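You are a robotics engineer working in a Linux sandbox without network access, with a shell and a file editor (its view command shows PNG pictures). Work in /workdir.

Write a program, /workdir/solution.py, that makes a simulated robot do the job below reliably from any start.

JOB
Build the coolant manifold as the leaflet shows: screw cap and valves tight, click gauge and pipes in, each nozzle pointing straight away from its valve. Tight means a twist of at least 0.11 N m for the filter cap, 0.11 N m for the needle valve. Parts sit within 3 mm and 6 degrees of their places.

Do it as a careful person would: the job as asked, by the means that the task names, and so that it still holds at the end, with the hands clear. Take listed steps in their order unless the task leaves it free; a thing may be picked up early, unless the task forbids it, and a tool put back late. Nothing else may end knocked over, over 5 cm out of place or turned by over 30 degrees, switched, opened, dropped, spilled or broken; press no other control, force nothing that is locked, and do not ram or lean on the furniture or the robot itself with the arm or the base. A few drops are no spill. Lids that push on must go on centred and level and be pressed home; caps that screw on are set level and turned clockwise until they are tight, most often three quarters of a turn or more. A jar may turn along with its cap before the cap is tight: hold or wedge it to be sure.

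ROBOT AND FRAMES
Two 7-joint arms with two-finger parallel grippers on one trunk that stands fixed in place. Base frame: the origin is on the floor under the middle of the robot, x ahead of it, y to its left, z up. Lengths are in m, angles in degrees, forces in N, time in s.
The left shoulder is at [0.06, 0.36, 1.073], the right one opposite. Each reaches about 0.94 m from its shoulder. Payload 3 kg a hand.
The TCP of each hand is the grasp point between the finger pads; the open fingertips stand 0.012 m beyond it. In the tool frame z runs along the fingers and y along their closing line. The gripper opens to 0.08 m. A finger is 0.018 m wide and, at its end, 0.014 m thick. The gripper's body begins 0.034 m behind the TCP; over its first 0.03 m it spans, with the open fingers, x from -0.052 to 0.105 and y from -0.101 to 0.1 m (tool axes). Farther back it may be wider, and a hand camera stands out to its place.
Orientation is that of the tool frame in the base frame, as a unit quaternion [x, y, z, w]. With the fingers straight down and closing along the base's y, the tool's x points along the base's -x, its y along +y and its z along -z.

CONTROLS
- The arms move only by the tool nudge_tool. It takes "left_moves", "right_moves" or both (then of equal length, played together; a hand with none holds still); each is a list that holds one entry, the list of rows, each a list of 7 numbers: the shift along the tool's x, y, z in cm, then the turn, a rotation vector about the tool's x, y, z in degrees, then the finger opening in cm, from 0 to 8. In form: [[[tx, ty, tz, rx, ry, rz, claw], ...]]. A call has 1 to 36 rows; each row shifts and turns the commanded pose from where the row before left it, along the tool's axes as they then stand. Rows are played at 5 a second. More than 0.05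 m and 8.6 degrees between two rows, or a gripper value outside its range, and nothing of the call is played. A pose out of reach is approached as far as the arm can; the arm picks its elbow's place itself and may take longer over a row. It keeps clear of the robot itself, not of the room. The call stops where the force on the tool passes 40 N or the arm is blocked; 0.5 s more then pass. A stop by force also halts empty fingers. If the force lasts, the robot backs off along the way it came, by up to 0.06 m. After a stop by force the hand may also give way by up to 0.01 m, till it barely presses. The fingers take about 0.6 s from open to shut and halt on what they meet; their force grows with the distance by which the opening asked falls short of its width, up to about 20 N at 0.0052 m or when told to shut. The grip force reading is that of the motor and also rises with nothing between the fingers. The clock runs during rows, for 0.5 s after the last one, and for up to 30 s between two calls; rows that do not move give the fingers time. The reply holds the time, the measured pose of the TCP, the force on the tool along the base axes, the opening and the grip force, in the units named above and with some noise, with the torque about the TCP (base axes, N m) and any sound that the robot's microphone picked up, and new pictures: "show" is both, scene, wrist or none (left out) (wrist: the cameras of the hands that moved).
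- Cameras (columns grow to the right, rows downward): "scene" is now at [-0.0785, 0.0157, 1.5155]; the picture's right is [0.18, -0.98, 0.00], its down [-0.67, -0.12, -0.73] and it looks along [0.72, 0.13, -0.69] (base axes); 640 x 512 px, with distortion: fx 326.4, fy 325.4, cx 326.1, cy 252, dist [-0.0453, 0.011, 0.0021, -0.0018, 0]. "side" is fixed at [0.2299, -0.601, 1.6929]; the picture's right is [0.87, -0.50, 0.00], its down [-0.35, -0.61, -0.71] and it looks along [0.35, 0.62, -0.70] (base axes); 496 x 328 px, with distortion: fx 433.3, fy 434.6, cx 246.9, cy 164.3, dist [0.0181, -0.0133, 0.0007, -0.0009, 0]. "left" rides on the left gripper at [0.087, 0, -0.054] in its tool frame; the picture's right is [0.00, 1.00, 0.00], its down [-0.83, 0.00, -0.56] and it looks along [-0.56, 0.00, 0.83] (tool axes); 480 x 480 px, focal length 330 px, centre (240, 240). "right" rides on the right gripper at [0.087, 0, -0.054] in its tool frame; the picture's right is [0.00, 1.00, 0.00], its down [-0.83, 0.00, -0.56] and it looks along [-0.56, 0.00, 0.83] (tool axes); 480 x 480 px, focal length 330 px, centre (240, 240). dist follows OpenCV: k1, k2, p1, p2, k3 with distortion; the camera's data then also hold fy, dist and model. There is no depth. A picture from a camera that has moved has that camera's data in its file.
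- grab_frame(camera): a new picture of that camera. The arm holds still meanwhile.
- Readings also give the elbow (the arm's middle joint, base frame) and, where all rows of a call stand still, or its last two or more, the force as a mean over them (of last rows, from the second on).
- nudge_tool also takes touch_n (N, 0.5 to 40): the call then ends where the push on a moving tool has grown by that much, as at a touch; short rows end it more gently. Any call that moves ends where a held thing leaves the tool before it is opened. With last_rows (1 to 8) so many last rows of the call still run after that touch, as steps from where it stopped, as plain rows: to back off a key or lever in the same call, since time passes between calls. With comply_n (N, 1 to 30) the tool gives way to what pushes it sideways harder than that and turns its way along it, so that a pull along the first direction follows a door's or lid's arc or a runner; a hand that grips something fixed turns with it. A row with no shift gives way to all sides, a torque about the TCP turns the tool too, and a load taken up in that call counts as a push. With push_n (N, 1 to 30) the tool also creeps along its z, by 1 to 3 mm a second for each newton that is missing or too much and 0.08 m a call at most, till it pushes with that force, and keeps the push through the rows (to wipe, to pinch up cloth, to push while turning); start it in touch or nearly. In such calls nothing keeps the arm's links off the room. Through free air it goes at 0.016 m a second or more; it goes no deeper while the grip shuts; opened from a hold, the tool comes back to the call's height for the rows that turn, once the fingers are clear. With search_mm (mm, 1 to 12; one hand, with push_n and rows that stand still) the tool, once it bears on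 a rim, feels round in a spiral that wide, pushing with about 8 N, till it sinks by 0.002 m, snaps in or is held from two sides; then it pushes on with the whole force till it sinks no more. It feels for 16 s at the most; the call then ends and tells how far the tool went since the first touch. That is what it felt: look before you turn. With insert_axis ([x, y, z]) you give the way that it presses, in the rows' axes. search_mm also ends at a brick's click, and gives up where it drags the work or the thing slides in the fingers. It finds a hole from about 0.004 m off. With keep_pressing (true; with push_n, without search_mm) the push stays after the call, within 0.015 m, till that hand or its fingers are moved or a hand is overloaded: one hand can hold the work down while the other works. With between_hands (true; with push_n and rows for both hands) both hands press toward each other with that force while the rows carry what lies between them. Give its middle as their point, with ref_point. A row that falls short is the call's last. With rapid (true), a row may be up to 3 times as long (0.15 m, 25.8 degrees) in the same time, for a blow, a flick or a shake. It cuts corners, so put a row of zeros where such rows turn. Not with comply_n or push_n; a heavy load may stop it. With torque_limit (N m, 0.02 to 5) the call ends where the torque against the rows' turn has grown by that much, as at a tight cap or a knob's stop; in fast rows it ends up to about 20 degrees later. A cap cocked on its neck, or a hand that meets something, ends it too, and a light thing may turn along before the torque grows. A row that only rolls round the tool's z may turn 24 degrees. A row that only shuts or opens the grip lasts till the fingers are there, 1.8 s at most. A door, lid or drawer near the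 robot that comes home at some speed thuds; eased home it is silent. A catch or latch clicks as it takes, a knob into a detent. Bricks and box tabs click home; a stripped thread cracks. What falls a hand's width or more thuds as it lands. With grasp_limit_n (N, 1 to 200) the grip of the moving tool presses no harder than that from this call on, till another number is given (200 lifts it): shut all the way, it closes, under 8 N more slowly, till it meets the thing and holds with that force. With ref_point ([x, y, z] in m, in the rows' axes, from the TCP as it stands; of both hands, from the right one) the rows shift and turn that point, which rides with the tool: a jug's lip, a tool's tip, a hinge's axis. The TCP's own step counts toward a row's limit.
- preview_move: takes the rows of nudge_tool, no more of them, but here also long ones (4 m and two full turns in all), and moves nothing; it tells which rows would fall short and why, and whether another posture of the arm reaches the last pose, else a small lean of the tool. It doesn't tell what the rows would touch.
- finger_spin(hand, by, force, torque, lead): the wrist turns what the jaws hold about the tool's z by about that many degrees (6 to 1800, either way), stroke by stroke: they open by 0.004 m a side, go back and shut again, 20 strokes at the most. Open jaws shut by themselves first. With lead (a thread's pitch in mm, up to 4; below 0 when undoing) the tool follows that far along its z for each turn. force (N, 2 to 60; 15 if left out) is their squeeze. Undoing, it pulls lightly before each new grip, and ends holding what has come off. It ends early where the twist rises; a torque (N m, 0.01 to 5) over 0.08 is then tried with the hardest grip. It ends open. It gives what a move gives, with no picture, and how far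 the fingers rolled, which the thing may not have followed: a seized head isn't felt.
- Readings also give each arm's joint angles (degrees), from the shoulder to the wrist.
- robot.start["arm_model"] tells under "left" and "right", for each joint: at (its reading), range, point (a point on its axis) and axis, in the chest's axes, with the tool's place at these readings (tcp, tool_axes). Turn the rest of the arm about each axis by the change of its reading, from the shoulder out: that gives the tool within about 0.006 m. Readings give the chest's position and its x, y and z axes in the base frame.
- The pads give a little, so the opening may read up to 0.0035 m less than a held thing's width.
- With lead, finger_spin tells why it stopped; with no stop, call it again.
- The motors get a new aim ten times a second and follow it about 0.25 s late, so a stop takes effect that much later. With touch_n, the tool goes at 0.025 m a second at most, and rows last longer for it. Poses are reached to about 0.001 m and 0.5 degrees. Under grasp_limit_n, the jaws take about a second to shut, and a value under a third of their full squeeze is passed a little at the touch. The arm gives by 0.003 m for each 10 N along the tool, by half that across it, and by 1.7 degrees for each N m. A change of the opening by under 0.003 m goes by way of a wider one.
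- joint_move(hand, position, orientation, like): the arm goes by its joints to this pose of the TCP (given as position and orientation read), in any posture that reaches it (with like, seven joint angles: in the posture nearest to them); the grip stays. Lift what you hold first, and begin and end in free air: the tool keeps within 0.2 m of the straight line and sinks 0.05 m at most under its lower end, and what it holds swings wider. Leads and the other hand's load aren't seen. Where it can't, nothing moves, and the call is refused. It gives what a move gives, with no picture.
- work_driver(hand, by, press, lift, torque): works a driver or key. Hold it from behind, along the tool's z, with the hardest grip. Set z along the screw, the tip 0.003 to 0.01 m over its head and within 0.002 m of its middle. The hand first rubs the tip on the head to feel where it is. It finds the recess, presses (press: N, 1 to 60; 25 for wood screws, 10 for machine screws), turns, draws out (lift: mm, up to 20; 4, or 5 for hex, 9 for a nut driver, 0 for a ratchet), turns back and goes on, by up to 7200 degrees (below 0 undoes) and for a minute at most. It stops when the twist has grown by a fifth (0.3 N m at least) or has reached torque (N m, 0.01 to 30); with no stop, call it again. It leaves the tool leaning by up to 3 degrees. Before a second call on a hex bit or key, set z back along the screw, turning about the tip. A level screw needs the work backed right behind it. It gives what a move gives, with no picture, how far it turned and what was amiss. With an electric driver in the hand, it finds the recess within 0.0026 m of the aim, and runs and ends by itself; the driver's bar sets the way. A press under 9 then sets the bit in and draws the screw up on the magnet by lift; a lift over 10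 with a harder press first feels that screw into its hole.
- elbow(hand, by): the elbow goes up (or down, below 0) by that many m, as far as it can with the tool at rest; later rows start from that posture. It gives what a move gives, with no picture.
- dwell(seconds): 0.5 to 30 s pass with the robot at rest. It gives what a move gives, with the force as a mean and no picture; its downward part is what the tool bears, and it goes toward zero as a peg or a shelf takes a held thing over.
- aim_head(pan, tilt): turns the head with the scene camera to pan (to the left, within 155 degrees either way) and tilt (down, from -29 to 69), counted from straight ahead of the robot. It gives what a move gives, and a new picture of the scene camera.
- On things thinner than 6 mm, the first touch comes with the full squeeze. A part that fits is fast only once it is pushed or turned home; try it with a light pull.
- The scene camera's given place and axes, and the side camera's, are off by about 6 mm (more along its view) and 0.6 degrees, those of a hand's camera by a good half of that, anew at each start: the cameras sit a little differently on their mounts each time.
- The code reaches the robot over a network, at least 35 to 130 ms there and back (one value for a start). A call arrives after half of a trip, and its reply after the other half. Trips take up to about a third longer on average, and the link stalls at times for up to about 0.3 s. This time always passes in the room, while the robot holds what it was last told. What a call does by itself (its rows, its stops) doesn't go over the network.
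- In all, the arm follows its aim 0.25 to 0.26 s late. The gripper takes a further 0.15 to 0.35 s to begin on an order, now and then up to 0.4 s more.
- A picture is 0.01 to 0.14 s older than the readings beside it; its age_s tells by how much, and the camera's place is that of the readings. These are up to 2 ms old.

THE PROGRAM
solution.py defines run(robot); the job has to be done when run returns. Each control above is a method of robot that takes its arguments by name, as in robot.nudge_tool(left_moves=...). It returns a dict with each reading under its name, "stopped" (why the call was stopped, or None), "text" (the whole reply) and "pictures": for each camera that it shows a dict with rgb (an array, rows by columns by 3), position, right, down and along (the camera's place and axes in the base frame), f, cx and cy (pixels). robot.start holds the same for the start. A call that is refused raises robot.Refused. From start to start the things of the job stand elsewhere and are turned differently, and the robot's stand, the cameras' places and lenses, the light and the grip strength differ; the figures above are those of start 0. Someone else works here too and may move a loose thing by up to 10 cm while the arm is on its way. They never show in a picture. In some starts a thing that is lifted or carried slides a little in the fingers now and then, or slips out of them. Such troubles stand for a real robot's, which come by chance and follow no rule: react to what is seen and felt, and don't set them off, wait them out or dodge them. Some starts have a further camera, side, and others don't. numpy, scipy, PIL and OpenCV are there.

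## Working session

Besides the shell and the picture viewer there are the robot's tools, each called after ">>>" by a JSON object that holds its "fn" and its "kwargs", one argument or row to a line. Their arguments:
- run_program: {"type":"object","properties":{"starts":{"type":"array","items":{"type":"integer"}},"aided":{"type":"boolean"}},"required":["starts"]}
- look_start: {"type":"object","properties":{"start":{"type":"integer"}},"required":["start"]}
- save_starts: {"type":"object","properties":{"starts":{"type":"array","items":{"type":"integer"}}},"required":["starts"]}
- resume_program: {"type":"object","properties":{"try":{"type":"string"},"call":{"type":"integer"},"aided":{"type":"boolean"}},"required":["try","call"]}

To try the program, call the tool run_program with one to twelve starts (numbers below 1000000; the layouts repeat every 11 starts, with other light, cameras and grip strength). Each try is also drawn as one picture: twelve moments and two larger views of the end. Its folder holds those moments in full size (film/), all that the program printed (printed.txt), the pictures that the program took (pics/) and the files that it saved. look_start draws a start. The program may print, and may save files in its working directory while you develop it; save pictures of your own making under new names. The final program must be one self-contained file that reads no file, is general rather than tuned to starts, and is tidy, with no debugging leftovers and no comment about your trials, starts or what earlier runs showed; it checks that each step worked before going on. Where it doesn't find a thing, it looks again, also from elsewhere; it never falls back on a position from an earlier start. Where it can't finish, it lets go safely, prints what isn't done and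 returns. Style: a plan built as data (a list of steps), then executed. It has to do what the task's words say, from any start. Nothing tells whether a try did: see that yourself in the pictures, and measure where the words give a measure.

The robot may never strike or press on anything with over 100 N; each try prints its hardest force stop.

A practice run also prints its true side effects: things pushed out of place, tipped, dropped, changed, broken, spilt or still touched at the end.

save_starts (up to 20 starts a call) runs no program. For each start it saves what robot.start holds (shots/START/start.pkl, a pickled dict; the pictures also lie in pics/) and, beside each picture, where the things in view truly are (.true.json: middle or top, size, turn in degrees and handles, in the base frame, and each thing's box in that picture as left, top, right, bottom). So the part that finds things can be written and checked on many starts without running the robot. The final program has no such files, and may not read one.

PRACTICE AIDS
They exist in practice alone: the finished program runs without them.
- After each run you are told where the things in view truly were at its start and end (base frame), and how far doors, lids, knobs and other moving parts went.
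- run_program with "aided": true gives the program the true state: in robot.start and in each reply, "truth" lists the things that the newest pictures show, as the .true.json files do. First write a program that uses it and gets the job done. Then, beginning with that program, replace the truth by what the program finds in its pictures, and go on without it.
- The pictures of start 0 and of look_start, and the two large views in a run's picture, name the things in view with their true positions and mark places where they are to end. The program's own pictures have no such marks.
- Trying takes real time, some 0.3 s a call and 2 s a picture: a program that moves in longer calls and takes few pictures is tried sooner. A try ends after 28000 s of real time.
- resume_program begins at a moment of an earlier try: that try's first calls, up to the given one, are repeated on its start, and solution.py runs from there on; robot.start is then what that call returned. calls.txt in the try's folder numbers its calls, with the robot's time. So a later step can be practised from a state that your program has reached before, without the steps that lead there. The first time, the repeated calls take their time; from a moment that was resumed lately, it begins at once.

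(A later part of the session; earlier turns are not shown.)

```bash
cd /workdir; cat src/50_build.py
```

```text
# ---------------------------------------------------------------- building

HOVER = 45 * MM
HOPS = [(0, 0), (1.6, 0), (-1.6, 0), (0.8, 1.4), (-0.8, -1.4), (-0.8, 1.4), (0.8, -1.4), (3.2, 0), (-3.2, 0),
        (2.4, 1.4), (-2.4, -1.4), (-2.4, 1.4), (2.4, -1.4), (4.8, 0), (-4.8, 0)]


class Builder(Scout):
    """Does the steps of the plan."""

    def __init__(self, robot):
        super().__init__(robot)
        self.served = []
        self.tries = 0

    # ---- the hand's small moves

    def feel(self, arm, goal, force, step=2.5 * MM):
        """Goes straight to a pose unless it touches something; tells whether it did."""
        stopped = arm.play(arm.rows([goal], step) + arm.still(1), touch_n=force)
        log("feel", str(stopped)[:20], arm.force)
        if stopped and "as much as was asked" not in stopped:
            raise Setback("the %s arm stopped: %s" % (arm.side, stopped))
        return bool(stopped)

    def press(self, arm, force, rows, **options):
        arm.play(rows, push_n=force, insert_axis=(-UP @ arm.tool[:3, :3]).tolist(), **options)
        log("press", arm.reply["stopped"], arm.force, arm.heard)

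    def close_on(self, arm, tool, width, slack=2.5 * MM, thin=False):
        """Comes down to a pose with the fingers open and shuts them on something of a known width.

        For a thin thing that lies flat, the fingertips go on down until they graze what it lies on.
        """
        arm.settle(raised(tool, arm.tool[2, 3]), 1.2 * MM)
        arm.missed.append(tool)
        if not self.feel(arm, shifted(tool, 1.5 * MM * UP), 5, 4 * MM):
            arm.settle(tool)
            if thin:
                self.feel(arm, shifted(tool, -3.5 * MM * UP), 2, 0.7 * MM)
                log("graze", (arm.tool - tool)[2, 3] / MM)
        elif arm.tool[2, 3] > tool[2, 3] + 2.5 * MM:
            raise Setback("the fingers met something on their way down")
        if abs(arm.grip(0) - width) > slack:
            raise Setback("the fingers closed to %.1f mm instead of %.1f" % (arm.width / MM, width / MM))
        arm.missed.pop()

    def square_up(self, arm, tool):
        """Shuts the pads a second time, as a pipe that was taken askew is still a little askew after the first."""
        arm.grip(arm.width + 4 * MM)
        arm.settle(tool)
        arm.grip(0)

    def let_go(self, arm, play=3.5 * MM, rise=HOVER):
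        self.held = None
        arm.grip(arm.width + 2 * play)
        for goal in self.bench.way_out(arm, rise):
            with falling_short():
                arm.move(goal, step=0.012)

    # ---- the block

    def grip_block(self, grasp):
        arm, block = grasp.arm, self.bench.block
        on_block = inverse(block.frame) @ grasp.tool
        arm.opening = OPEN
        self.go(arm, shifted(grasp.tool, 0.06 * UP))
        if not self.see_block([arm.look()]):
            raise Setback("the block is not where it was")
        self.close_on(arm, block.frame @ on_block, grasp.width, 3 * MM if grasp.sure else 9 * MM)
        self.held = Held(arm, block, inverse(arm.tool) @ block.frame, grasp.width)

    def release_block(self):
        arm = self.held.arm
        if lowest((arm.tool @ self.held.frame)[None], BLOCK.box)[0] > 1 * MM:
            self.feel(arm, shifted(arm.tool, (TABLE_Z - 4 * MM - (arm.tool @ self.held.frame)[2, 3]) * UP), 7, 1.5 * MM)
        frame = arm.tool @ self.held.frame
        self.bench.set_block(pose(frame[:3, 3] * [1, 1, 0] + TABLE_Z * UP, turn(UP, heading(frame[:3, 0]))))
        self.let_go(arm, 0.01, 0.06)

    def place_block(self, steps, clear_of=None):
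        """Sees to it that the block lies where the hands can work on it, and if need be well clear of a part."""
        bench = self.bench
        goals = bench.block_goals(steps, clear_of)
        carry_plan = None if goals and goals[0][0] is bench.block.frame else bench.plan_carry(goals, clear_of)
        staying = [served for frame, served, _ in goals if frame is bench.block.frame]
        if carry_plan:
            grasp, goal, served = carry_plan
            arm = grasp.arm
            log("carry", grasp.cost, goal, grasp.tool, served)
            self.grip_block(grasp)
            arm.move(shifted(arm.tool, BLOCK_LIFT * UP), step=3 * MM)
            log("lifted", arm.force, arm.reply[arm.side + "_ft_torque"])
            self.travel(arm, shifted(goal, BLOCK_LIFT * UP), [*bench.mounted(), clear_of])
            self.release_block()
            self.served = steps[:served]
            self.find_block()
        elif staying:
            self.served = steps[:staying[0]]
        else:
            pull = bench.plan_pull()
            if not pull:
                raise Setback("there is no way to bring the block within reach")
            grasp, goal = pull
            log("pull", grasp.cost, goal, grasp.tool)
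            self.grip_block(grasp)
            grasp.arm.move(shifted(grasp.arm.tool, goal[:3, 3] - grasp.tool[:3, 3]), step=6 * MM)
            self.release_block()
            self.find_block()

    # ---- the parts

    def choose_grasp(self, part, step):
        """A grasp that goes straight to the seat if there is one, else one that gets the part nearer to it."""
        bench = self.bench
        direct = [grasp for grasp in bench.grasps(part) if grasp.sure or step.facing is None]
        plan = bench.transfer(part, direct, bench.seat_frames(step))
        if not part.step and (not plan or plan[0] > 9):
            grasps = bench.grasps(part, spare=True)
            other = bench.transfer(part, grasps, bench.seat_frames(step, True))
            plan = other if other and (not plan or other[0] + 4 < plan[0]) else plan
            for frames in () if plan else bench.standing_frames(part, step):
                plan = plan or bench.transfer(part, grasps, frames)
            if not plan:
                bringers = [arm for arm in bench.arms if bench.raising_arms(part, step, arm)]
                return min((grasp for grasp in grasps if grasp.arm in bringers), default=None,
                           key=lambda grasp: grasp.cost + 4 * abs(grasp.frame[2, 2]) * (not part.kind.bent))
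        return plan and plan[1]

    def take(self, part, step):
        """Measures a part from two sides and picks it up."""
        snap("take", self, part)
        grasp = self.choose_grasp(part, step)
        if not grasp:
            return self.make_room(part, step)
        arm, kind, planned, tool = grasp.arm, part.kind, part.frame, grasp.tool
        grip = carry(inverse(planned), carry(tool, 4 * MM * UP))
        if len(self.sightings[arm]) < 2:
            self.calibrate(arm, 0.17)
        views = self.look_at(part.middle, 0.24 if kind.bent else 0.19, 1 if part.upright else 2, arm,
                             unlike=(tool @ CAMERA_MOUNT)[:3, 2])
        for hovering in (False, True):
            if hovering:
                arm.opening = grasp.opening
                self.go(arm, shifted(tool, HOVER * UP))
                views.append(arm.look())
            if views and not self.see_part(part, views):
                return self.find_part(part)
            spin = part.frame[:3, :3] @ planned[:3, :3].T if kind.bent or not grasp.sure else swing(planned[:3, 2], part.frame[:3, 2])
            tool = pose(carry(part.frame, grip) - 4 * MM * spin @ grasp.tool[:3, 2], spin @ grasp.tool[:3, :3])
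            tool = self.bench.above_floor(tool[None], grasp.opening, carry(part.frame, grip))[0]
            if np.linalg.norm(tool[:3, 3] - grasp.tool[:3, 3]) > 8 * MM or np.abs(spin - np.eye(3)).max() > 0.26:
                return None
        log("grasp", grasp.cost, arm.side, lean_of(tool), grasp.sure, grasp.width)
        slack = 2.5 * MM if abs(grasp.frame[1, 2]) < 0.5 or kind.bent else 8 * MM
        self.close_on(arm, tool, grasp.width, slack, kind.bent and not grasp.sure)
        if kind.bent and grasp.sure:
            self.square_up(arm, tool)
        view, shape = arm.look(), kind.shape.above(part.sunk)
        squared = (grasp.tool @ grasp.frame @ inverse(planned))[:3, :3]
        in_hand = inverse(view.tool) @ (part.frame if grasp.sure else pivoted(part.frame, carry(part.frame, grip), squared))
        in_hand = between_pads(in_hand, kind) if grasp.sure else shifted(in_hand, -LEFT * carry(in_hand, grip))
        axes = pad_axes(view.tool)
        nozzle_shows = kind.bent and in_hand[0, 0] > 0.3
        frame, quality = fit_shape(shape, view.tool @ in_hand, [view], [0.6, 0.2, 0.1, 0, 0.2, 2 * nozzle_shows],
                                   (2, 1, 0.7), axes, grip)
        if kind.bent and not grasp.sure:
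            frame, quality = fit_hold(shape, frame, view)
        if kind is CAP:
            frame = right_way_round(kind, frame, [view])
        log("closed", quality, arm.width, arm.reply[arm.side + "_grip_force"], ((frame - view.tool @ in_hand)[:3, 3] @ axes / MM).round(1), angle_between(frame[:3, 0], (view.tool @ in_hand)[:3, 0]))
        dump("closed", arm, part, in_hand, view)
        if part.step and self.feel(arm, shifted(arm.tool, 5 * MM * UP), 3, 1 * MM):
            part.fast = True
            return self.let_go(arm)
        self.held, self.tries = Held(arm, part, inverse(view.tool) @ frame, arm.width, grasp.sure, shape, quality), 0
        rise = part.sunk + 15 * MM
        part.step, part.sunk = None, 0.0
        return arm.move(shifted(arm.tool, rise * UP), step=6 * MM)

    def make_room(self, part, step):
        """For a part that can't be taken: shoves it into the open, or moves the block, and looks again."""
        hemmed_in = not part.upright and not self.bench.grasps(part, spare=True)
        plan = hemmed_in and self.bench.plan_shove(part)
        if plan:
            self.shove(part, *plan)
        else:
            self.place_block(PLAN[PLAN.index(step):], None if part.step else part)
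        if not part.step:
            self.find_part(part)
        raise Setback("there was no way to take the %s" % part.kind.name)

    def shove(self, part, arm, tool, opening, shift):
        """Sets the fingers down round or behind a part and slides it gently over the table."""
        log("drag", arm.side, tool, opening, shift)
        arm.opening = opening
        self.go(arm, shifted(tool, HOVER * UP))
        arm.settle(shifted(tool, HOVER * UP), 1.2 * MM)
        arm.missed.append(tool)
        if not self.feel(arm, shifted(tool, 1.5 * MM * UP), 3, 4 * MM):
            arm.settle(tool)
            arm.grip(0)
            self.feel(arm, shifted(tool, shift), 4, 4 * MM)
            part.frame = shifted(part.frame, arm.tool[:3, 3] - tool[:3, 3] - (0.0 if opening else 0.014) * unit(shift))
        self.let_go(arm, 6 * MM if opening else 0.0)

    def tool_for(self, frame):
        return frame @ inverse(self.held.frame)

    def put(self, step):
        """Brings the held part to its seat, or, where that can't be done, to a better place on the table."""
        bench, held = self.bench, self.held
        snap("put", self, held.thing)
        ways = [False] * ((held.sure or step.facing is None) and self.tries < 3) + [True] * (self.tries < 4)
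        for any_facing in ways:
            frames = bench.seat_frames(step, any_facing)
            cost = bench.put_costs(held.arm, held.thing, held.frame, held.width, frames)
            cost += 0.3 * angle_between((frames @ inverse(held.frame))[:, :3, 0], held.arm.tool[:3, 0]) / 180
            if np.isfinite(cost.min()):
                facing = heading((inverse(bench.block.frame) @ frames[cost.argmin()])[:3, 0])
                return self.insert(stopover(step) if any_facing else step, facing, not any_facing)
        self.set_down(step)
        return self.find_part(held.thing)

    def set_down(self, step):
        """Stands the held part on a bare place, or lays it there."""
        arm, part, in_hand, width = self.held[:4]
        for frames in self.bench.standing_frames(part, step, arm):
            cost = self.bench.put_costs(arm, part, in_hand, width, frames)
            if np.isfinite(cost.min()):
                frame = frames[cost.argmin()]
                break
        else:
            frame = self.bench.lying_frame(self.held, step)
        if frame is None:
            raise Setback("there is no place to put the %s" % part.kind.name)
        log("set down", frame)
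        self.go(arm, self.tool_for(shifted(frame, SLIDE * UP)))
        self.see_held(arm.look())
        if not self.feel(arm, self.tool_for(shifted(frame, 6 * MM * UP)), 3):
            self.feel(arm, self.tool_for(shifted(frame, -5 * MM * UP)), 1.5, 0.7 * MM)
        part.frame = shifted(frame, -2 * MM * UP)
        self.let_go(arm, 6 * MM)

    def foot(self):
        """The height of the held part's foot above the table, in mm."""
        return ((self.held.arm.tool @ self.held.frame)[2, 3] - TABLE_Z) / MM

    def lifted_to(self, height):
        return shifted(self.held.arm.tool, (height - self.foot()) * MM * UP)

    def insert(self, step, facing, for_good):
        """Lets the held part down into its hole and, if it is held right for that, makes it fast."""
        bench = self.bench
        arm, part = self.held[:2]
        top = 54 if step.part is CAP else step.rim
        clear = top + SLIDE / MM

        def above(height):
            return self.tool_for(bench.block.frame @ seat(step, height, facing))

        self.go(arm, above(clear))
        view, planned = arm.look(), above(0)
        self.see_held(view)
        self.tries += 1
        if not self.see_block([view], 0.28) and self.tries == 1:
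            return self.find_block()
        if np.linalg.norm((above(0) - planned)[:2, 3]) > 10 * MM:
            return None
        arm.heard = ""
        if step.fastening == "click":
            shift = self.find_mouth(above, step, self.see_foot(view) if part.kind.bent and self.held.sure else np.zeros(3))
            if shift is not None and for_good:
                self.click(shifted(above(step.rest - 7), shift), step)
            elif shift is not None:
                self.feel(arm, shifted(above(step.home), shift), 3, 1.5 * MM)
        else:
            self.approach(above(top + 6))
            self.let_down(above(step.rest - 7), step)
        log("in", self.foot(), arm.heard)
        if "snap" not in arm.heard and not -5 < self.foot() - (step.rest if for_good else step.home) < (4 if for_good else 6):
            arm.move(self.lifted_to(clear), step=5 * MM)
            raise Setback("the %s doesn't go into its hole" % part.kind.name)
        part.step, part.fast = step, step.fastening == "drop" or "snap" in arm.heard
        self.seat_part(part, step.home if part.fast and for_good else step.rest, facing)
        if step.fastening == "screw" and lean_of(arm.tool) < 3 and carry(self.held.frame, part.kind.grip)[2] < 8 * MM:
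            self.held = None
            return self.spin(arm, part)
        return self.let_go(arm)

    def approach(self, goal):
        """Comes down to a pose just above a hole."""
        arm = self.held.arm
        if self.feel(arm, goal, 6, 4 * MM):
            arm.move(shifted(arm.tool, 15 * MM * UP), step=5 * MM)
            arm.missed.append(goal)
            raise Setback("the hand met something on its way to the hole")
        arm.settle(goal, 0.4 * MM)

    def let_down(self, goal, step):
        """Lowers a round part until it bears, and feels for the hole if that is too early."""
        arm = self.held.arm
        if self.feel(arm, goal, 3, 1.5 * MM):
            log("down", self.foot())
            if step.rest + 1.5 < self.foot() < step.rim - 1.5:
                self.press(arm, 7, arm.still(15))
            if self.foot() > step.rest + 1.8:
                self.press(arm, 8, arm.still(10), search_mm=4)
                log("searched", self.foot(), arm.reply["text"].split("first touch")[-1][:30])

    def find_mouth(self, above, step, aim):
        """Dips the held part's foot at spots round its aim until it sinks in; returns the shift to go on with, or None.

        A pipe would swing between the pads if its foot were dragged over the block, so it is lifted for each new spot.
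        """
        arm, height = self.held.arm, step.rim + 6
        axes = pad_axes(arm.tool)[:, :2]
        self.approach(shifted(above(height), aim))
        for hop in HOPS:
            shift = aim + axes @ hop * MM
            arm.settle(shifted(above(height), shift), 0.4 * MM)
            touched = self.feel(arm, shifted(above(max(step.rim - 8, step.home + 3)), shift), 7 if self.held.sure else 4, 1 * MM)
            log("hop", hop, self.foot(), ((arm.tool - above(self.foot()))[:3, 3] @ axes / MM).round(1), (shift @ axes / MM).round(1))
            if not touched or self.foot() < step.rim - 4:
                return axes[:, 1] * (shift @ axes[:, 1]) if step.part.bent else shift
            height = self.foot() + 3
            arm.move(self.lifted_to(height))
            if not self.held.sure:
                self.see_held(arm.look())
        return None

    def click(self, goal, step):
        """Pushes the held part home. A pipe that jams half way may hang aslant, so it is tried at other slants."""
        arm, upright = self.held.arm, goal @ self.held.frame
        for slant in (0, 4, -4, 8, -8) if step.part.bent else (0,):
            spin = turn(goal[:3, 1], slant)
            slanted = pose(upright[:3, 3], spin @ upright[:3, :3]) @ inverse(self.held.frame)
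            if slant:
                arm.move(self.lifted_to(step.rim - 5), step=2 * MM)
                arm.move(shifted(slanted, (self.foot() - step.rest + 7) * MM * UP), twist=1.0)
            if self.feel(arm, slanted, 3, 1.5 * MM) and self.foot() > step.rest + 1.5:
                self.press(arm, 7, arm.still(15))
            log("down", self.foot(), slant)
            if "snap" in arm.heard or self.foot() < step.rest + 4:
                break
        for force in (10, 16):
            if "snap" not in arm.heard and -5 < self.foot() - step.rest < 4:
                self.press(arm, force, arm.still(10))

    def seat_part(self, part, height, facing=None):
        part.frame = self.bench.block.frame @ seat(part.step, height, facing)
        part.sunk = max(0.0, (38 if part.kind is STRAINER else 30) - height) * MM

    def screw(self, part):
        """Takes a part that sits on its thread with the hand upright, and screws it tight."""
        bench, kind = self.bench, part.kind
        tools = pose(carry(part.frame, kind.grip) + 4 * MM * UP, hand_axes(np.arange(0, 360, 15.0)))
        opening = kind.width + 12 * MM
        costs = np.array([bench.rate(arm, tools, opening, bench.obstacles(part), HOVER) + 0.5 * (arm is not self.busy) for arm in bench.arms])
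        if not np.isfinite(costs.min()):
            self.served = []
            raise Setback("the %s is out of reach for screwing" % kind.name)
        side, index = np.unravel_index(costs.argmin(), costs.shape)
        arm, on_block = bench.arms[side], inverse(bench.block.frame) @ tools[index]
        arm.opening = opening
        self.go(arm, shifted(tools[index], HOVER * UP))
        if not self.see_block([arm.look()]):
            return self.find_block()
        self.close_on(arm, bench.block.frame @ on_block, kind.width)
        return self.spin(arm, part)

    def spin(self, arm, part):
        step = part.step
        for _ in range(3):
            reply = arm.note(self.robot.finger_spin(hand=arm.side, by=1800, force=15, torque=TWIST, lead=step.lead))
            log("spin", reply["stopped"], reply.get("fingers rolled"), reply.get("strokes"), arm.tool[:3, 3], arm.width, arm.heard)
            if reply["stopped"]:
                break
        arm.opening = arm.width
        part.fast = "torque asked for" in str(reply["stopped"])
        self.seat_part(part, step.home if part.fast else step.rest)
        self.let_go(arm, 2 * MM)

    def check(self, part):
        """Looks whether a part sits at its place, and notes how it does sit."""
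        bench, step = self.bench, part.step
        views = self.look_at(part.middle, 0.21, 1, self.busy, off_plumb=40.0)
        if not self.see_block(views, without=part):
            self.find_block()
            views = self.look_at(part.middle, 0.21, 1, off_plumb=40.0)
            self.see_block(views, without=part)
        freedom = [0.3, 0.3, 4, 0, 0, 10 * part.kind.bent]
        frame, quality = fit_shape(part.kind.shape.above(part.sunk), part.frame, views, freedom, (5, 3, 2, 1, 1))
        if part.kind.bent and quality < 0.5:
            frame, quality = max((frame, quality), fit_standing(part.kind, part.sunk, part.frame, views, np.arange(-60, 61, 4.0), freedom),
                                 key=lambda fit: fit[1])
        log("check", quality, frame, part.frame)
        dump("check", self.busy, part, part.frame, views[0])
        if not (strainer_shows(part.frame, views) if part.kind is STRAINER else quality > 0.28):
            return self.find_part(part)
        frame = frame if quality > GOOD_FIT else part.frame
        part.frame = read_dial(frame, views) if part.kind is GAUGE else frame
        off = inverse(bench.block.frame @ seat(step, step.home)) @ part.frame
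        log("off", off[2, 3], heading(off[:3, 0]))
        part.fast &= bool(off[2, 3] < 2.5 * MM)
        if part.fast and part.kind.bent and step in PLAN and abs(heading(off[:3, 0])) > 6:
            print("Not right: the %s has clicked in %.0f degrees askew" % (part.kind.name, abs(heading(off[:3, 0]))))
        return None

    def part_for(self, step):
        bench = self.bench
        if self.held:
            return self.held.thing
        own = [part for part in bench.mounted() if part.step.title == step.title]
        loose = [part for part in bench.parts if part.kind is step.part and not part.step]
        hole = carry(bench.block.frame, seat(step, 0)[:3, 3])
        return (own or sorted(loose, key=lambda part: 9 if part.frame is None else np.linalg.norm(part.middle - hole)))[0]

    def advance(self, step):
        """Does the next thing that a step needs; tells whether the step is done."""
        part = self.part_for(step)
        if self.held:
            self.put(step)
        elif part.frame is None:
            self.find_part(part)
        elif step not in self.served:
            self.place_block(PLAN[PLAN.index(step):])
        elif part.step and step.fastening == "screw":
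            self.screw(part)
        elif not (part.step is step and part.fast):
            self.take(part, step)
        if part.step and not self.held:
            self.check(part)
        return part.step is step and part.fast

    def recover(self):
        """After a setback: notes what is still in the hand, frees the hand if it is empty, and finds the block."""
        arm = self.busy
        if not arm:
            return
        held = self.held
        arm.grip(0 if held else arm.opening)
        if held and held.thing is self.bench.block:
            self.release_block()
        elif not held or arm.width < held.width - 4 * MM:
            self.let_go(arm, 5 * MM if not held else 0.0)
            if held:
                self.find_fallen(held.thing, arm.tool @ held.frame)
        self.find_block()

    def find_fallen(self, part, frame):
        """Looks for a part that has left the fingers. Over the neck, the strainer may have fallen into its place."""
        step, part.frame = PLAN[0], frame
        if part.kind is not step.part or np.linalg.norm((self.bench.block.frame @ seat(step, 0) - frame)[:2, 3]) > 0.03:
            return self.find_part(part)
        part.step, part.fast = step, True
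        self.seat_part(part, step.home)
        return self.check(part)

    def persist(self, work):
        """Repeats a piece of work until it is done, recovering from a few setbacks; tells whether it got done."""
        setbacks, upset = 0, False
        for _ in range(60):
            try:
                if upset:
                    self.recover()
                upset = False
                if work():
                    return True
            except (Setback, self.robot.Refused) as trouble:
                print("  setback: %s" % str(trouble).split(";")[0][:110])
                log("SETBACK", trouble)
                setbacks, upset = setbacks + 1, True
                if setbacks > 9:
                    break
        return False

    def withdraw(self):
        """Puts down whatever is still held, and takes the hand away."""
        arm = self.busy
        for action in (lambda: self.held.thing is self.bench.block and self.release_block(),
                       lambda: self.set_down(PLAN[0]),
                       lambda: self.feel(arm, shifted(arm.tool, (TABLE_Z - arm.tool[2, 3]) * UP), 3)):
            with contextlib.suppress(Setback, self.robot.Refused):
                if self.held:
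                    action()
        with contextlib.suppress(Setback, self.robot.Refused):
            if self.held:
                self.let_go(arm)
            if arm:
                self.park(arm)


def run(robot):
    builder = Builder(robot)
    to_do = list(PLAN)
    if builder.persist(builder.survey):
        while to_do and builder.persist(lambda: builder.advance(to_do[0])):
            log("Done: " + to_do[0].title)
            del to_do[0]
    builder.withdraw()
    if to_do:
        print("Not done: " + "; ".join(step.title for step in to_do))
```

```bash
cd /workdir; cat src/25_plan.py; cat src/30_bench.py
```

```text
# ---------------------------------------------------------------- the leaflet's steps

# hole: its place on the block. rim: the height above the table at which a part that is off centre catches.
# rest, home: the height of the part's foot when it is let down and when it is fast (all in mm).
# facing: where the part's x has to point on the block. lead: the thread's pitch in mm.
Step = namedtuple("Step", "title part hole rim rest home fastening facing lead")

PLAN = [
    Step("put the strainer into the neck", STRAINER, (-90, 0), 38, 6, 6, "drop", None, None),
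    Step("screw the filter cap on", CAP, (-90, 0), 38, 35, 30.2, "screw", None, 1.5),
    Step("screw the first valve in", VALVE, (3, 18), 30, 24, 20, "screw", None, 1.0),
    Step("screw the second valve in", VALVE, (50, 18), 30, 24, 20, "screw", None, 1.0),
    Step("screw the third valve in", VALVE, (97, 18), 30, 24, 20, "screw", None, 1.0),
    Step("click the gauge in", GAUGE, (-40, 0), 30, 19, 18, "click", 0, None),
    Step("click the short pipe in", SHORT, (3, -18), 30, 11, 10, "click", -90, None),
    Step("click the middle pipe in", MIDDLE, (50, -18), 30, 11, 10, "click", -90, None),
    Step("click the tall pipe in", TALL, (97, -18), 30, 11, 10, "click", -90, None),
]
TWIST = 0.14


def stopover(step):
    """Where a part that is not held right is let go, short of its click, to be taken anew. The last hole has most room."""
    if step.part.bent:
        return step._replace(hole=PLAN[-1].hole, home=step.rest + 6)
    return step._replace(home=step.rest + 2)


def seat(step, height, facing=None):
    """The part's frame on the block."""
    return pose(np.array([*step.hole, height]) * MM, turn(UP, (step.facing or 0.0) if facing is None else facing))


# ---------------------------------------------------------------- what is where, and where a hand can go

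HAND = np.array([[(-12, -101, -42), (12, 101, -34)], [(-21, -102, -64), (21, 102, -42)],
                 [(-34, -104, -115), (34, 104, -64)], [(-55, -55, -260), (55, 55, -115)],
                 [(-53, -18, -86), (-20, 18, -44)], [(68, -24, -92), (110, 24, -47)]]) * MM
WRIST = np.array([(0, -70, 0), (40, 70, 0)]) * MM
MOVE_COST, RISE_COST = 3.0, 50.0
BLOCK_LIFT, PART_LIFT, PART_MARGIN = 10 * MM, 22 * MM, 12 * MM
SLIDE = PART_LIFT + 4 * MM  # how much lower than it was taken a part may come to hang
MOST_LEAN = 86.0
PLUMB = np.array([[0, 0, 0], [0, 0, 1.0]])

# frame: the thing's frame on the tool once the pads have shut.
# sure: the grasp tells how the part is turned about its axis, so that the part can be made fast from it.
Grasp = namedtuple("Grasp", "cost arm tool frame width opening sure")
# frame: the held thing's frame on the tool. shape, quality: what the camera saw of it when it was taken.
Held = namedtuple("Held", "arm thing frame width sure shape quality", defaults=(None,) * 4)


def box_gap(frames, box, points):
    """For each frame, the least distance between points and a box that rides in it."""
    if not len(points):
        return np.full(len(frames), np.inf)
    into, points = np.float32(inverse(frames)), np.float32(points)
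    middle, half = np.float32(box.mean(-2)).reshape(-1, 3), np.float32(np.ptp(box, axis=-2) / 2).reshape(-1, 3)
    gaps = []
    for chunk in np.array_split(into, 1 + len(into) * len(points) // 100000):
        local = chunk[:, :3, :3] @ points.T + chunk[:, :3, 3:]
        gaps.append(np.min([(np.maximum(abs(local - m[:, None]) - h[:, None], 0) ** 2).sum(1).min(1, initial=9)
                            for m, h in zip(middle, half)], 0))
    return np.sqrt(np.concatenate(gaps))


def box_lift(frames, box, points, margin):
    """For each frame, how far it has to rise for its boxes to pass over the points with a margin."""
    into, points = np.float32(inverse(frames)), np.float32(points)
    local = into[:, :3, :3] @ points.T + into[:, :3, 3:]
    up = np.where(abs(into[:, :3, 2:3]) < 1e-4, np.float32(1e-4), into[:, :3, 2:3])
    lifts = []
    for low, high in np.float32(np.sort(box.reshape(-1, 2, 3), 1) + [[-margin], [margin]]):
        near, far = (local - low[:, None]) / up, (local - high[:, None]) / up
        enter, leave = np.minimum(near, far).max(1), np.maximum(near, far).min(1)
        lifts.append(np.where(enter < leave, leave, -1).max(1, initial=-1))
    return np.max(lifts, 0)


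def lowest(frames, box):
    """For each frame, the height of the lowest corner of its boxes above the table."""
    up = frames[:, 2, :3]
    middle, half = box.mean(-2).reshape(-1, 3), np.ptp(box, axis=-2).reshape(-1, 3) / 2
    return (up @ middle.T - abs(up) @ half.T).min(1) + frames[:, 2, 3] - TABLE_Z


def hand_boxes(opening):
    finger = np.array([[(-9.5, 0, -12), (9.5, 15, 12.3)], [(-11, 2, -34), (11, 27, -12)]]) * MM + LEFT * opening / 2
    return np.vstack([HAND, finger, finger * [1, -1, 1]])


def hand_gap(tools, opening, points, arm=None):
    """For each tool pose, the room between points and the hand, with the wrist if the arm is given."""
    if len(tools) and len(points):
        middle = tools[:, :3, 3].mean(0)
        points = points[np.linalg.norm(points - middle, axis=1) < 0.33 + np.linalg.norm(tools[:, :3, 3] - middle, axis=1).max()]
    gap = box_gap(tools, hand_boxes(opening), points)
    if arm:
        back, z = tools[:, :3, 3] - 0.207 * tools[:, :3, 2], tools[:, :3, 2]
        inward = arm.model.shoulder + 0.15 * UP - back
        inward = unit(inward - z * np.sum(inward * z, 1, keepdims=True))
        wrist = pose(back + 0.088 * inward, np.stack([inward, np.cross(z, inward), z], -1))
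        gap = np.minimum(gap, np.minimum(box_gap(wrist, WRIST, points), lowest(wrist, WRIST)) - 0.06)
    return gap


def clearance(arm, tools, opening, points, held=None, level=0.0):
    """Likewise with what the hand holds, and with the table up to a level."""
    gap = np.minimum(hand_gap(tools, opening, points, arm), lowest(tools, hand_boxes(opening)) - level)
    if held:
        frames, box = tools @ held.frame, held.thing.kind.box
        gap = np.minimum(gap, np.minimum(box_gap(frames, box, points), lowest(frames, box) - level))
    return gap


def lean_of(tools):
    return angle_between(tools[..., :3, 2], -UP)


def pad_axes(tool):
    """Level along the pads, across them, and up."""
    return np.column_stack([unit(np.cross(tool[:3, 1], UP)), tool[:3, 1], UP])


def between_pads(frame, kind):
    """A standing part's frame on the tool once the pads have centred it and squared it up."""
    z = unit(frame[:3, 2] * [1, 0, 1])
    x = frame[:3, 0] * [1, not kind.bent, 1]
    x = unit(x - z * (x @ z))
    axes = np.column_stack([x, np.cross(z, x), z])
    touch = UP * inverse(frame)[2, 3]
    return pose(carry(frame, touch) * [1, 0, 1] - axes @ touch, axes)


def axes_across(line, on_ends):
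    """Tool axes from above with the pads on both sides of a line, or on its two ends."""
    if on_ends:
        closing = unit(line * [1, 1, 0]) * np.array([[1], [-1]])[:2 * (abs(line[2]) < 0.5)]
    else:
        closing = turn(line, np.arange(0, 360, 12.0)) @ unit(np.cross(line, UP + 1e-6 * AHEAD))
        closing = closing[abs(closing[:, 2]) < 0.45]
    index, lean = combinations(range(len(closing)), (0, -10, 10, -20, 20, -27, 27, -35, 35, -45, 45, -55, 55, -65, 65))
    y = closing[index.astype(int)]
    z = (turn(y, lean) @ unit(y * y[:, 2:] - UP)[..., None])[..., 0]
    return np.stack([np.cross(y, z), y, z], -1)


def raising_hold(kind):
    """The frame on the tool of a part that was taken off the bare table for standing it up."""
    rest = next(rest for rest, _ in kind.rests if abs(rest[2, 2]) < 0.5)
    tool = pose(carry(rest, kind.holds[0][0]), hand_axes(heading(-rest[:3, 2]), 20 if kind.bent else 27))
    return inverse(shifted(tool, UP * max(0.0, 1.3 * MM - lowest(tool[None], hand_boxes(kind.width))[0]))) @ rest


class Thing:
    """A thing on the table. step is the step whose hole it sits in, sunk how much of its foot is hidden."""

    def __init__(self, kind, frame=None, sunk=0.0):
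        self.kind, self.frame, self.sunk, self.step, self.fast = kind, frame, sunk, None, False

    @property
    def upright(self):
        return angle_between(self.frame[:3, 2], UP) < 12

    @property
    def middle(self):
        return carry(self.frame, self.kind.box.mean(0))


class Bench:
    """What the robot knows of the table, and the plans that follow from it. Nothing here moves."""

    def __init__(self, arms, table, leaflet):
        self.arms, self.table = arms, table
        self.leaflet = np.vstack([leaflet + height * UP for height in np.arange(0.01, 0.32, 0.025)])
        self.block = Thing(BLOCK)
        self.holders = []
        self.unknown = TALL.box[1, 2] + 0.01
        self.parts = [Thing(step.part) for step in PLAN]

    def mounted(self):
        return [part for part in self.parts if part.step]

    def set_block(self, frame):
        for part in self.mounted():
            part.frame = frame @ inverse(self.block.frame) @ part.frame
        self.block.frame = frame

    def block_shape(self, without=None):
        """The block as it looks by now."""
        parts = [part for part in self.mounted() if part is not without]
        shape = sum((marks for hole, marks in HOLES.items() if all(p.step.hole != hole for p in self.mounted())), BLOCK.shape)
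        for part in parts:
            shape += part.kind.shape.above(part.sunk).placed(inverse(self.block.frame) @ part.frame)
        return shape

    @staticmethod
    def points(things):
        return np.vstack([np.zeros((0, 3))] + [carry(thing.frame, thing.kind.points) for thing in things if thing.frame is not None])

    def other_parts(self, *without):
        """The shape of all the parts that are known but these."""
        return sum((part.kind.shape.above(part.sunk).placed(part.frame) for part in self.parts
                    if part.frame is not None and part not in without), Shape())

    def obstacles(self, *without):
        return np.vstack([self.leaflet, self.points(thing for thing in [self.block] + self.holders + self.parts if thing not in without)])

    def table_margin(self, points):
        return np.min(np.array(TABLE_SIZE) / 2 - abs(carry(inverse(self.table), points.reshape(-1, 3))[:, :2]), 1).reshape(points.shape[:-1])

    def block_margin(self, frames):
        return self.table_margin(carry(frames, np.column_stack(combinations((-115, 115), (-32, 32), [0])) * MM)).min(1)

    def floor(self, place, reach):
        """The height above the table of the highest flat top within reach of a place."""
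        return max([plate.kind.size[2] for plate in [self.block] + self.holders
                    if np.all(abs(carry(inverse(plate.frame), place)[:2]) < plate.kind.size[:2] / 2 + reach)], default=0.0)

    def vacancy(self, without):
        """A test of whether a place is over the table, not behind the leaflet's foot, and not taken by a known thing."""
        taken = np.vstack([self.obstacles(self.block, *self.holders, *without), carry(self.block.frame, BLOCK.fittings)])
        foot = cv2.convexHull(np.float32(self.leaflet[:, :2])) if len(self.leaflet) else None

        def is_free(place):
            return ((foot is None or cv2.pointPolygonTest(foot, tuple(place[:2]), False) < 0)
                    and self.table_margin(place) > -0.01 and place[2] > TABLE_Z + self.floor(place, -2 * MM)
                    and np.linalg.norm(taken - place, axis=1).min() > 8 * MM)
        return is_free

    def buried(self, kind, frame):
        """Whether a part would reach deeper into the block than any hole lets it."""
        local = carry(inverse(self.block.frame) @ frame, kind.points)
        return np.all(abs(local) < BLOCK.size * [0.48, 0.45, 0.25], 1).any()

    def route(self, arm, start, goal, opening, points, held=None, highest=0.3):
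        """The lowest clear way between two poses, or None. With the block it rather goes round things than over."""
        def room(tools):
            return clearance(arm, tools, opening, points, held)

        def clear(tools):
            off = tools[:, None] - ends
            away = np.linalg.norm(off[..., :2, 3], axis=-1) + 0.05 * np.linalg.norm(off[..., :3, 0], axis=-1)
            return np.all(room(tools) >= np.minimum((at_ends + 0.1 * away).min(1), 8 * MM if with_block else 20 * MM))

        ends, with_block = np.stack([start, goal]), held and held.thing is self.block
        at_ends = 0.8 * room(ends)
        way = arm.between(start, goal, 0.02)
        half = way[len(way) // 2]
        detours = [[], [pose(half[:3, 3], hand_axes(split_axes(half)[1]))]]
        if with_block:
            aside = toward(heading(goal[:3, 3] - start[:3, 3]) + 90)
            detours += [[pose(half[:3, 3] + far * aside, frame[:3, :3])]
                        for far in (0, 0.05, -0.05, 0.11, -0.11) for frame in (start, goal, half)]
        for rise in (0, 0.02, 0.04, 0.06, 0.09, 0.12, 0.16, 0.22, 0.3):
            level = min(start[2, 3], goal[2, 3]) + rise
            for detour in detours if rise <= highest else ():
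                way = [raised(point, level) for point in (start, *detour, goal)]
                if any(self.table_margin(point[:3, 3]) < 0.06 for point in detour) and held:
                    continue
                tools = np.concatenate([arm.between(a, b, 0.015) for a, b in zip(way, way[1:])])
                if clear(tools[::4]) and clear(tools) and np.isfinite(arm.model.strain([*tools[1::2], *way[1:]], 2.0)).all():
                    return way[int(level <= start[2, 3]):] + [goal] * int(level > goal[2, 3])
        return None

    def low_route(self, arm, start, goal, points, held):
        """A way on which a held part stays low and off the table's edge, so that a slip does little harm; or None."""
        hand, box = hand_boxes(held.width), held.thing.kind.box
        points = points[np.argsort(-points[:, 2])]
        tops = points[np.unique((points[:, :2] / (6 * MM)).round(), axis=0, return_index=True)[1]]

        def leg(a, b):
            tools = arm.between(a, b, 0.015)
            parts, near = tools @ held.frame, tops[box_gap(pose(tops), PLUMB, tools[::3, :3, 3] * [1, 1, 0] + UP) < 0.25]
            lift = np.max([box_lift(tools, hand, near, PART_MARGIN), box_lift(parts, box, near, PART_MARGIN) + SLIDE - PART_MARGIN,
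                           PART_LIFT - lowest(parts, box), PART_MARGIN - lowest(tools, hand)], 0)
            return shifted(tools, lift[:, None] * UP)

        asides = [np.zeros(3), *0.07 * toward(np.arange(0, 360, 45.0))]
        outs = [(shifted(start, aside), leg(start, shifted(start, aside))) for aside in asides]
        backs = [(shifted(goal, aside), leg(shifted(goal, aside), goal)) for aside in asides]
        ways, first = [], leg(start, start)
        for (out, leaving), (back, coming) in itertools.product(outs, backs):
            way = np.concatenate([first, leaving, leg(out, back), coming])
            index = np.arange(len(way))
            ramps = way[:, 2, 3] - 0.015 * np.maximum(0, abs(index - index[:, None]) - 1)
< truncated lines 287-435 >
...], 0)
        cost += reach_cost(bringer, spots) if bringer else 0.0
        cost += np.where(room > 0.025, 2 * ramp(room, 0.08, 0.02) + 2 * ramp(tall, 0.2, 0.1), np.inf)
        cost += 4 * np.linalg.norm(spots - part.middle, axis=1) + 2 * ramp(self.table_margin(spots), 0.16, 0.06)
        for _ in range(6):
            if np.isfinite(cost.min()):
                spot = spots[cost.argmin()]
                cost[np.linalg.norm(spots - spot, axis=1) < 0.07] = np.inf
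                yield spot

    def standing_frames(self, part, step, bringer=None):
        """For each bare place, the frames of a part that stands just above it."""
        for spot in () if part.kind.bent else self.bare_places(part, step, self.arms, bringer):
            yield pose(spot + 2 * MM * UP, turn(UP, np.arange(0, 360, 15.0)))

    def raising_arms(self, part, step, bringer):
        """The arms that could stand a part up once an arm has laid it out for them."""
        return [arm for arm in self.arms if list(self.bare_places(part, step, [arm], bringer)) and (not part.kind.bent or np.isfinite(
            self.put_costs(arm, part, raising_hold(part.kind), part.kind.width, self.seat_frames(step, True)).min()))]

    def lying_frame(self, held, step):
        """Where to lay a held part, as flat as its hold allows and turned so that it can be raised from there; or None."""
        kind, points = held.thing.kind, self.obstacles(held.thing)
        lean, aside = combinations(np.arange(-49, 36, 7), (-24, -12, 0, 12, 24))
        tools = pose(axes=hand_axes(0 * lean, lean) @ turn(AHEAD, aside))
        body = carry(tools @ held.frame, kind.points)
        bottom = np.minimum(body[..., 2].min(1), lowest(tools, hand_boxes(held.width + 12 * MM)) + TABLE_Z - 0.5 * MM)
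        fall = body[..., 2].mean(1) - bottom + 0.03 * abs((tools @ held.frame)[:, 2, 2]) + 0.1 * MM * np.hypot(lean, aside)
        flat = shifted(tools @ held.frame, np.c_[-body.mean(1)[:, :2], 2 * MM - bottom])[np.argsort(fall)[:5]]
        turned = (pose(axes=turn(UP, np.arange(0, 360, 15.0))) @ flat[:, None]).reshape(-1, 4, 4)
        arms, plans = self.raising_arms(held.thing, step, held.arm) or [held.arm], []
        for rank, spot in enumerate(self.bare_places(held.thing, step, arms, held.arm)):
            frames = shifted(turned, spot)
            onward = pose(carry(frames, kind.holds[0][0]) * [1, 1, 0] + (TABLE_Z + 0.03) * UP, hand_axes(heading(-frames[:, :3, 2]), 24))
            cost = self.put_costs(held.arm, held.thing, held.frame, held.width + 5 * MM, frames)
            cost += np.repeat(np.sort(fall)[:5], 24) / (5 * MM) + 0.5 * rank
            cost += np.min([self.rate(arm, onward, kind.width + 0.016, points, 0.045).clip(max=9) for arm in arms], 0)
            plans.append((cost.min(), frames[cost.argmin()]))
        cost, frame = min(plans, key=lambda plan: plan[0], default=(np.inf, None))
        return frame if np.isfinite(cost) else None

    def plan_shove(self, part):
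        """How to get a part that lies hemmed in or far out into the open: (arm, its pose, opening, shift), or None.

        The fingers go round the part any old way, or else push it from behind.
        """
        points, own = self.obstacles(part), carry(part.frame, part.kind.points)
        ways = toward(np.arange(0, 360, 15.0))
        track = own + (np.linspace(0, 0.05, 12)[:, None, None] * ways)[:, :, None]
        far = np.min([np.linalg.norm((track.mean(2) - arm.model.shoulder)[..., :2], axis=-1) for arm in self.arms], 0)
        trouble = (8 * ramp(KDTree(points).query(track)[0].min(2), 8 * MM, 0).mean(0) + 12 * ramp(far[-1], 0.7, 0.9)
                   + 12 * ramp(KDTree(points[:, :2]).query(track[-1, ..., :2])[0], 0.07, 0).mean(1)
                   + 12 * ramp(self.table_margin(track[-1]).min(1), 0.06, 0.0))
        trouble[far[-1] > np.maximum(0.83, far[0] - 0.01)] = np.inf
        inner = np.linspace(*part.kind.shape.ends.swapaxes(0, 1), 6).reshape(-1, 3)
        spots = carry(part.frame, np.unique(inner.round(2), axis=0))
        plans, wide = [], min(OPEN, part.kind.width + 0.04)
        for arm, (way, bother), opening in itertools.product(self.arms, zip(ways, trouble), (wide, 0.0)):
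            index, yaw, lean = combinations(range(len(spots)), heading(way) + np.arange(0, 360, 90), (0, 15, 30, 42))
            axes, spot = hand_axes(yaw, lean, arm.model.bearing(part.middle)), spots[index.astype(int)]
            tools = pose(spot - 12 * MM * axes[:, :, 2] - (0.0 if opening else 0.028) * way, axes)
            level = np.maximum(spot[:, 2] - TABLE_Z - 6 * MM, 1.5 * MM) if part.kind.bent else 1.5 * MM + self.floor(part.middle, 0.0)
            tools = shifted(tools, (level - lowest(tools, hand_boxes(opening)))[:, None] * UP)
            off_middle = spot - own.mean(0) if opening else np.cross(spot - own.mean(0), way) * UP
            cost = np.linalg.norm(off_middle, axis=1) / 0.015 + (lean / 30) ** 2 + 3 * (not opening)
            cost[abs(axes[:, 2, 1]) * opening > 5 * MM] = np.inf
            for share, things in ((0, np.vstack([points, own])), (0.25, points), (0.5, points), (0.75, points), (1, points)):
                live = np.isfinite(cost)
                there = shifted(tools[live], share * 0.06 * way)
                cost[live] += self.rate(arm, there, opening, things, 0.0) / 4 if share else self.rate(arm, there, opening, things, 0.045)
            plans.append((cost.min() + bother, arm, tools[cost.argmin()], opening, 0.06 * way))
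        plan = min(plans, key=lambda plan: plan[0], default=[np.inf])
        return plan[1:] if np.isfinite(plan[0]) else None

    def block_costs(self, frames, steps):
        """For frames of the block: the cost of each of the steps to come, infinite where it can't be done."""
        loose = [part for part in self.parts if not part.step and part.frame is not None]
        points = self.obstacles(self.block, *self.mounted())
        tall = points[points[:, 2] > TABLE_Z + 0.07]
        costs, takers = [], {}
        for index, step in enumerate(steps):
            holes = carry(frames, seat(step, 0)[:3, 3])
            part = [part for part in loose if part.kind is step.part][sum(s.part is step.part for s in steps[:index]):][:1]
            gone = [other for other in loose if other.kind in [s.part for s in steps[:index]] and other.kind.bent]
            gone += [self.block, *self.mounted()]
            grasps = self.grasps(part[0], gone) if part else []
            if step.part.bent and not (grasps and grasps[0].sure):
                detours = [4.0 * bool(part and np.isinf(reach_cost(arm, part[0].middle))) for arm in self.arms]
                grasps = [Grasp(cost, arm, None, raising_hold(step.part), None, None, False) for arm, cost in zip(self.arms, detours)]
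            if step.part.bent:
                cost = np.full(len(frames), np.inf)
                live = np.flatnonzero(np.isfinite(np.sum(costs, 0))) if costs else np.arange(len(frames))
                others = np.vstack([carry(seat(s, s.home), s.part.points) for s in PLAN[:PLAN.index(step)]] + [BLOCK.points])
                grasps = list({(grasp.arm, *grasp.frame.ravel().round(2)): grasp for grasp in grasps[::-1]}.values())
                grasps.sort(key=lambda grasp: grasp.cost)
                seats = [seat(step, step.home)] if grasps[0].sure else seat(stopover(step), step.rest + 6, np.arange(0, 360, 30.0))
                tools = np.array([frame @ inverse(grasp.frame) for grasp in grasps for frame in seats])
                fits = (hand_gap(tools, step.part.width + 7 * MM, others) > 3 * MM) & (lean_of(tools) < MOST_LEAN)
                for which in np.flatnonzero(fits & (lowest(shifted(tools, TABLE_Z * UP), HAND) > 0))[:6 if grasps[0].sure else None]:
                    there, grasp = frames[live] @ tools[which], grasps[which // len(seats)]
                    arm = grasp.arm
                    own = arm.model.strain(there)
                    fine = np.isfinite(own)
                    own[fine] += arm.model.strain(shifted(there[fine], 0.05 * UP))
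                    own[fine] += np.where(hand_gap(there[fine], 0.02, tall[::3], arm) > 0.025, 0, np.inf)
                    cost[live] = np.minimum(cost[live], 0.6 * own + grasp.cost - grasps[0].cost)
            else:
                cost = np.min([reach_cost(arm, holes) + min([5.0 if grasps else 0.0] + [g.cost - grasps[0].cost for g in grasps if g.arm is arm])
                               for arm in self.arms], 0)
                room = box_gap(pose(holes), PLUMB, tall[::3])
                cost += np.where(room > 0.115, ramp(room, 0.15, 0.115), np.inf)
            beside = carry(frames, seat(step, 0)[:3, 3] - 0.05 * LEFT * step.part.bent)
            costs.append(cost + (0.3 + 0.5 * step.part.bent) * ramp(self.table_margin(beside), 0.12, 0.03))
        return np.array(costs).T

    def block_goals(self, steps, clear_of=None):
        """Free places for the block, the best first: (frame, the number of steps that it serves, cost).

        Its own place is among them, and comes cheaper by the trouble of a move.
        """
        spots = Patch(self.table @ pose(-0.15 * AHEAD), (0.15, 0.55), 0.025).places.reshape(-1, 3)
        spots = spots[np.isfinite(np.min([reach_cost(arm, spots) for arm in self.arms], 0))]
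        index, yaw = combinations(np.arange(len(spots)), heading(self.table[:3, 0]) + np.arange(0, 360, 15))
        frames = pose(spots[index.astype(int)], turn(UP, yaw))
        edge = self.block_margin(frames)
        frames, edge = frames[edge > 0.012], edge[edge > 0.012]
        points = self.obstacles(self.block, *self.mounted()) * [1, 1, 0] + TABLE_Z * UP
        room = box_gap(frames, BLOCK.box, np.unique((points * 2).round(2) / 2, axis=0))
        trouble = (MOVE_COST + 7 * ramp(room, 0.05, 0.01) ** 2 + 4 * ramp(edge, 0.06, 0.005) ** 2
                   + 4 * np.linalg.norm(frames[:, :3, 3] - self.block.frame[:3, 3], axis=1)
                   + angle_between(frames[:, :3, 0], self.block.frame[:3, 0]) / 180)
        frames = np.concatenate([self.block.frame[None], frames[room > 0.016]])
        left = np.arange(len(steps))[::-1]
        total = np.cumsum(self.block_costs(frames, steps), 1) + (left > 0) * (MOVE_COST + 2 + 0.6 * left)
        total += np.append(0, trouble[room > 0.016])[:, None]
        if clear_of:
            total += 30 * ramp(box_gap(frames, BLOCK.box, carry(clear_of.frame, clear_of.kind.points)), 0.12, 0.02)[:, None]
        order = [i for i in np.argsort(total.min(1)) if np.isfinite(total[i].min())]
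        return [(frames[i] if i else self.block.frame, total[i].argmin() + 1, total[i].min()) for i in order]

    def block_grasps(self, frame, spots, tilts=(0,), costs=None):
        """Grasps across the block at a frame: the tool poses on the block, and each arm's costs added to those given."""
        x, z, yaw, lean, tilt = combinations(spots, (19, 27), (0, 180), (0, -12, 12, -22, 22, -32, 32, -42, 42), tilts)
        tools = pose(np.c_[x, 0 * x, z] * MM, turn(AHEAD, tilt) @ hand_axes(yaw, lean))
        points = np.vstack([self.obstacles(self.block, *self.mounted())]
                           + [carry(frame @ inverse(self.block.frame) @ p.frame, p.kind.points) for p in self.mounted()]
                           + [carry(frame, BLOCK.points)])
        base = (lean / 40) ** 2 + (tilt / 8) ** 2 + (z - 19) / 20 + abs(x - BLOCK_BALANCE) / (40 if len(tilts) > 1 else 6)
        costs = base + (np.zeros((len(self.arms), 1)) if costs is None else costs)
        for arm, cost in zip(self.arms, costs):
            live = np.isfinite(cost)
            cost[live] += self.rate(arm, frame @ tools[live], OPEN, points, 0.06)
        return tools, costs

    def plan_carry(self, goals, clear_of=None):
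        """How to lift the block to one of the goals: (grasp, the tool's pose there, steps served), or None."""
        spots = BLOCK_BALANCE + np.array([0, 7, 12] if self.mounted() else [0])
        tools, here = self.block_grasps(self.block.frame, spots)
        points = self.obstacles(self.block, *self.mounted(), clear_of)
        best, plan, routed = np.inf, None, [self.block.frame]
        for frame, served, cost in goals[:250]:
            if len(routed) > 40 or cost + np.min(here) >= best - 0.3:
                break
            if any(np.abs(frame - other)[:3].dot([0.1, 0.1, 0, 1]).max() < 0.04 for other in routed):
                continue
            costs = cost + self.block_grasps(frame, spots, costs=here)[1]
            routed += [frame] * int(costs.min() < best)
            for arm, own in zip(self.arms, costs):
                if own.min() < best:
                    tool = tools[own.argmin()]
                    start, goal = (shifted(place @ tool, BLOCK_LIFT * UP) for place in (self.block.frame, frame))
                    held = Held(arm, self.block, inverse(tool))
                    way = self.route(arm, start, goal, BLOCK.size[1], points, held, min(0.3, (best - own.min()) / RISE_COST))
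                    if way:
                        best = own.min() + RISE_COST * (max(point[2, 3] for point in way) - goal[2, 3])
                        plan = Grasp(best, arm, self.block.frame @ tool, held.frame, BLOCK.size[1], OPEN, True), frame @ tool, served
        return plan

    def plan_pull(self):
        """How to draw a block that is too far for lifting nearer: (grasp, the tool's pose then), or None."""
        tools, costs = self.block_grasps(self.block.frame, np.arange(-100, 101, 20), (0, -8, 8, -14, 14))
        points = self.obstacles(self.block, *self.mounted())
        best = (0.01, None)
        for arm, cost in zip(self.arms, costs):
            for index, aside in itertools.product(np.argsort(cost)[:min(8, np.isfinite(cost).sum())], (0, -25, 25, -50, 50)):
                tool = self.block.frame @ tools[index]
                shifts = toward(arm.model.bearing(self.block.frame[:3, 3]) + 180 + aside) * np.arange(0, 0.091, 0.01)[:, None]
                frames, hands = shifted(self.block.frame, shifts), shifted(tool, shifts)
                room = box_gap(frames, BLOCK.box, points)
                clear = (room > min(0.015, room[0] - 1 * MM)) & (hand_gap(hands, 0.07, points, arm) > 4 * MM)
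                clear &= np.isfinite(arm.model.strain(hands)) & (self.block_margin(frames) > 0.04)
                last = max(0, np.cumprod(clear).sum() - 1)
                gain = np.linalg.norm(shifts[last]) * math.cos(math.radians(aside)) / (1 + cost[index] / 10)
                if gain > best[0]:
                    best = (gain, (Grasp(cost[index], arm, tool, inverse(tools[index]), BLOCK.size[1], OPEN, False), hands[last]))
        return best[1]


def reach_cost(arm, places):
    """The cost of working at places with the fingers straight down."""
    distance = np.linalg.norm((places - arm.model.shoulder)[..., :2], axis=-1)
    return np.where((distance > 0.36) & (distance < 0.765), 1.5 * ramp(distance, 0.68, 0.765) ** 2 + ramp(distance, 0.5, 0.36), np.inf)
```

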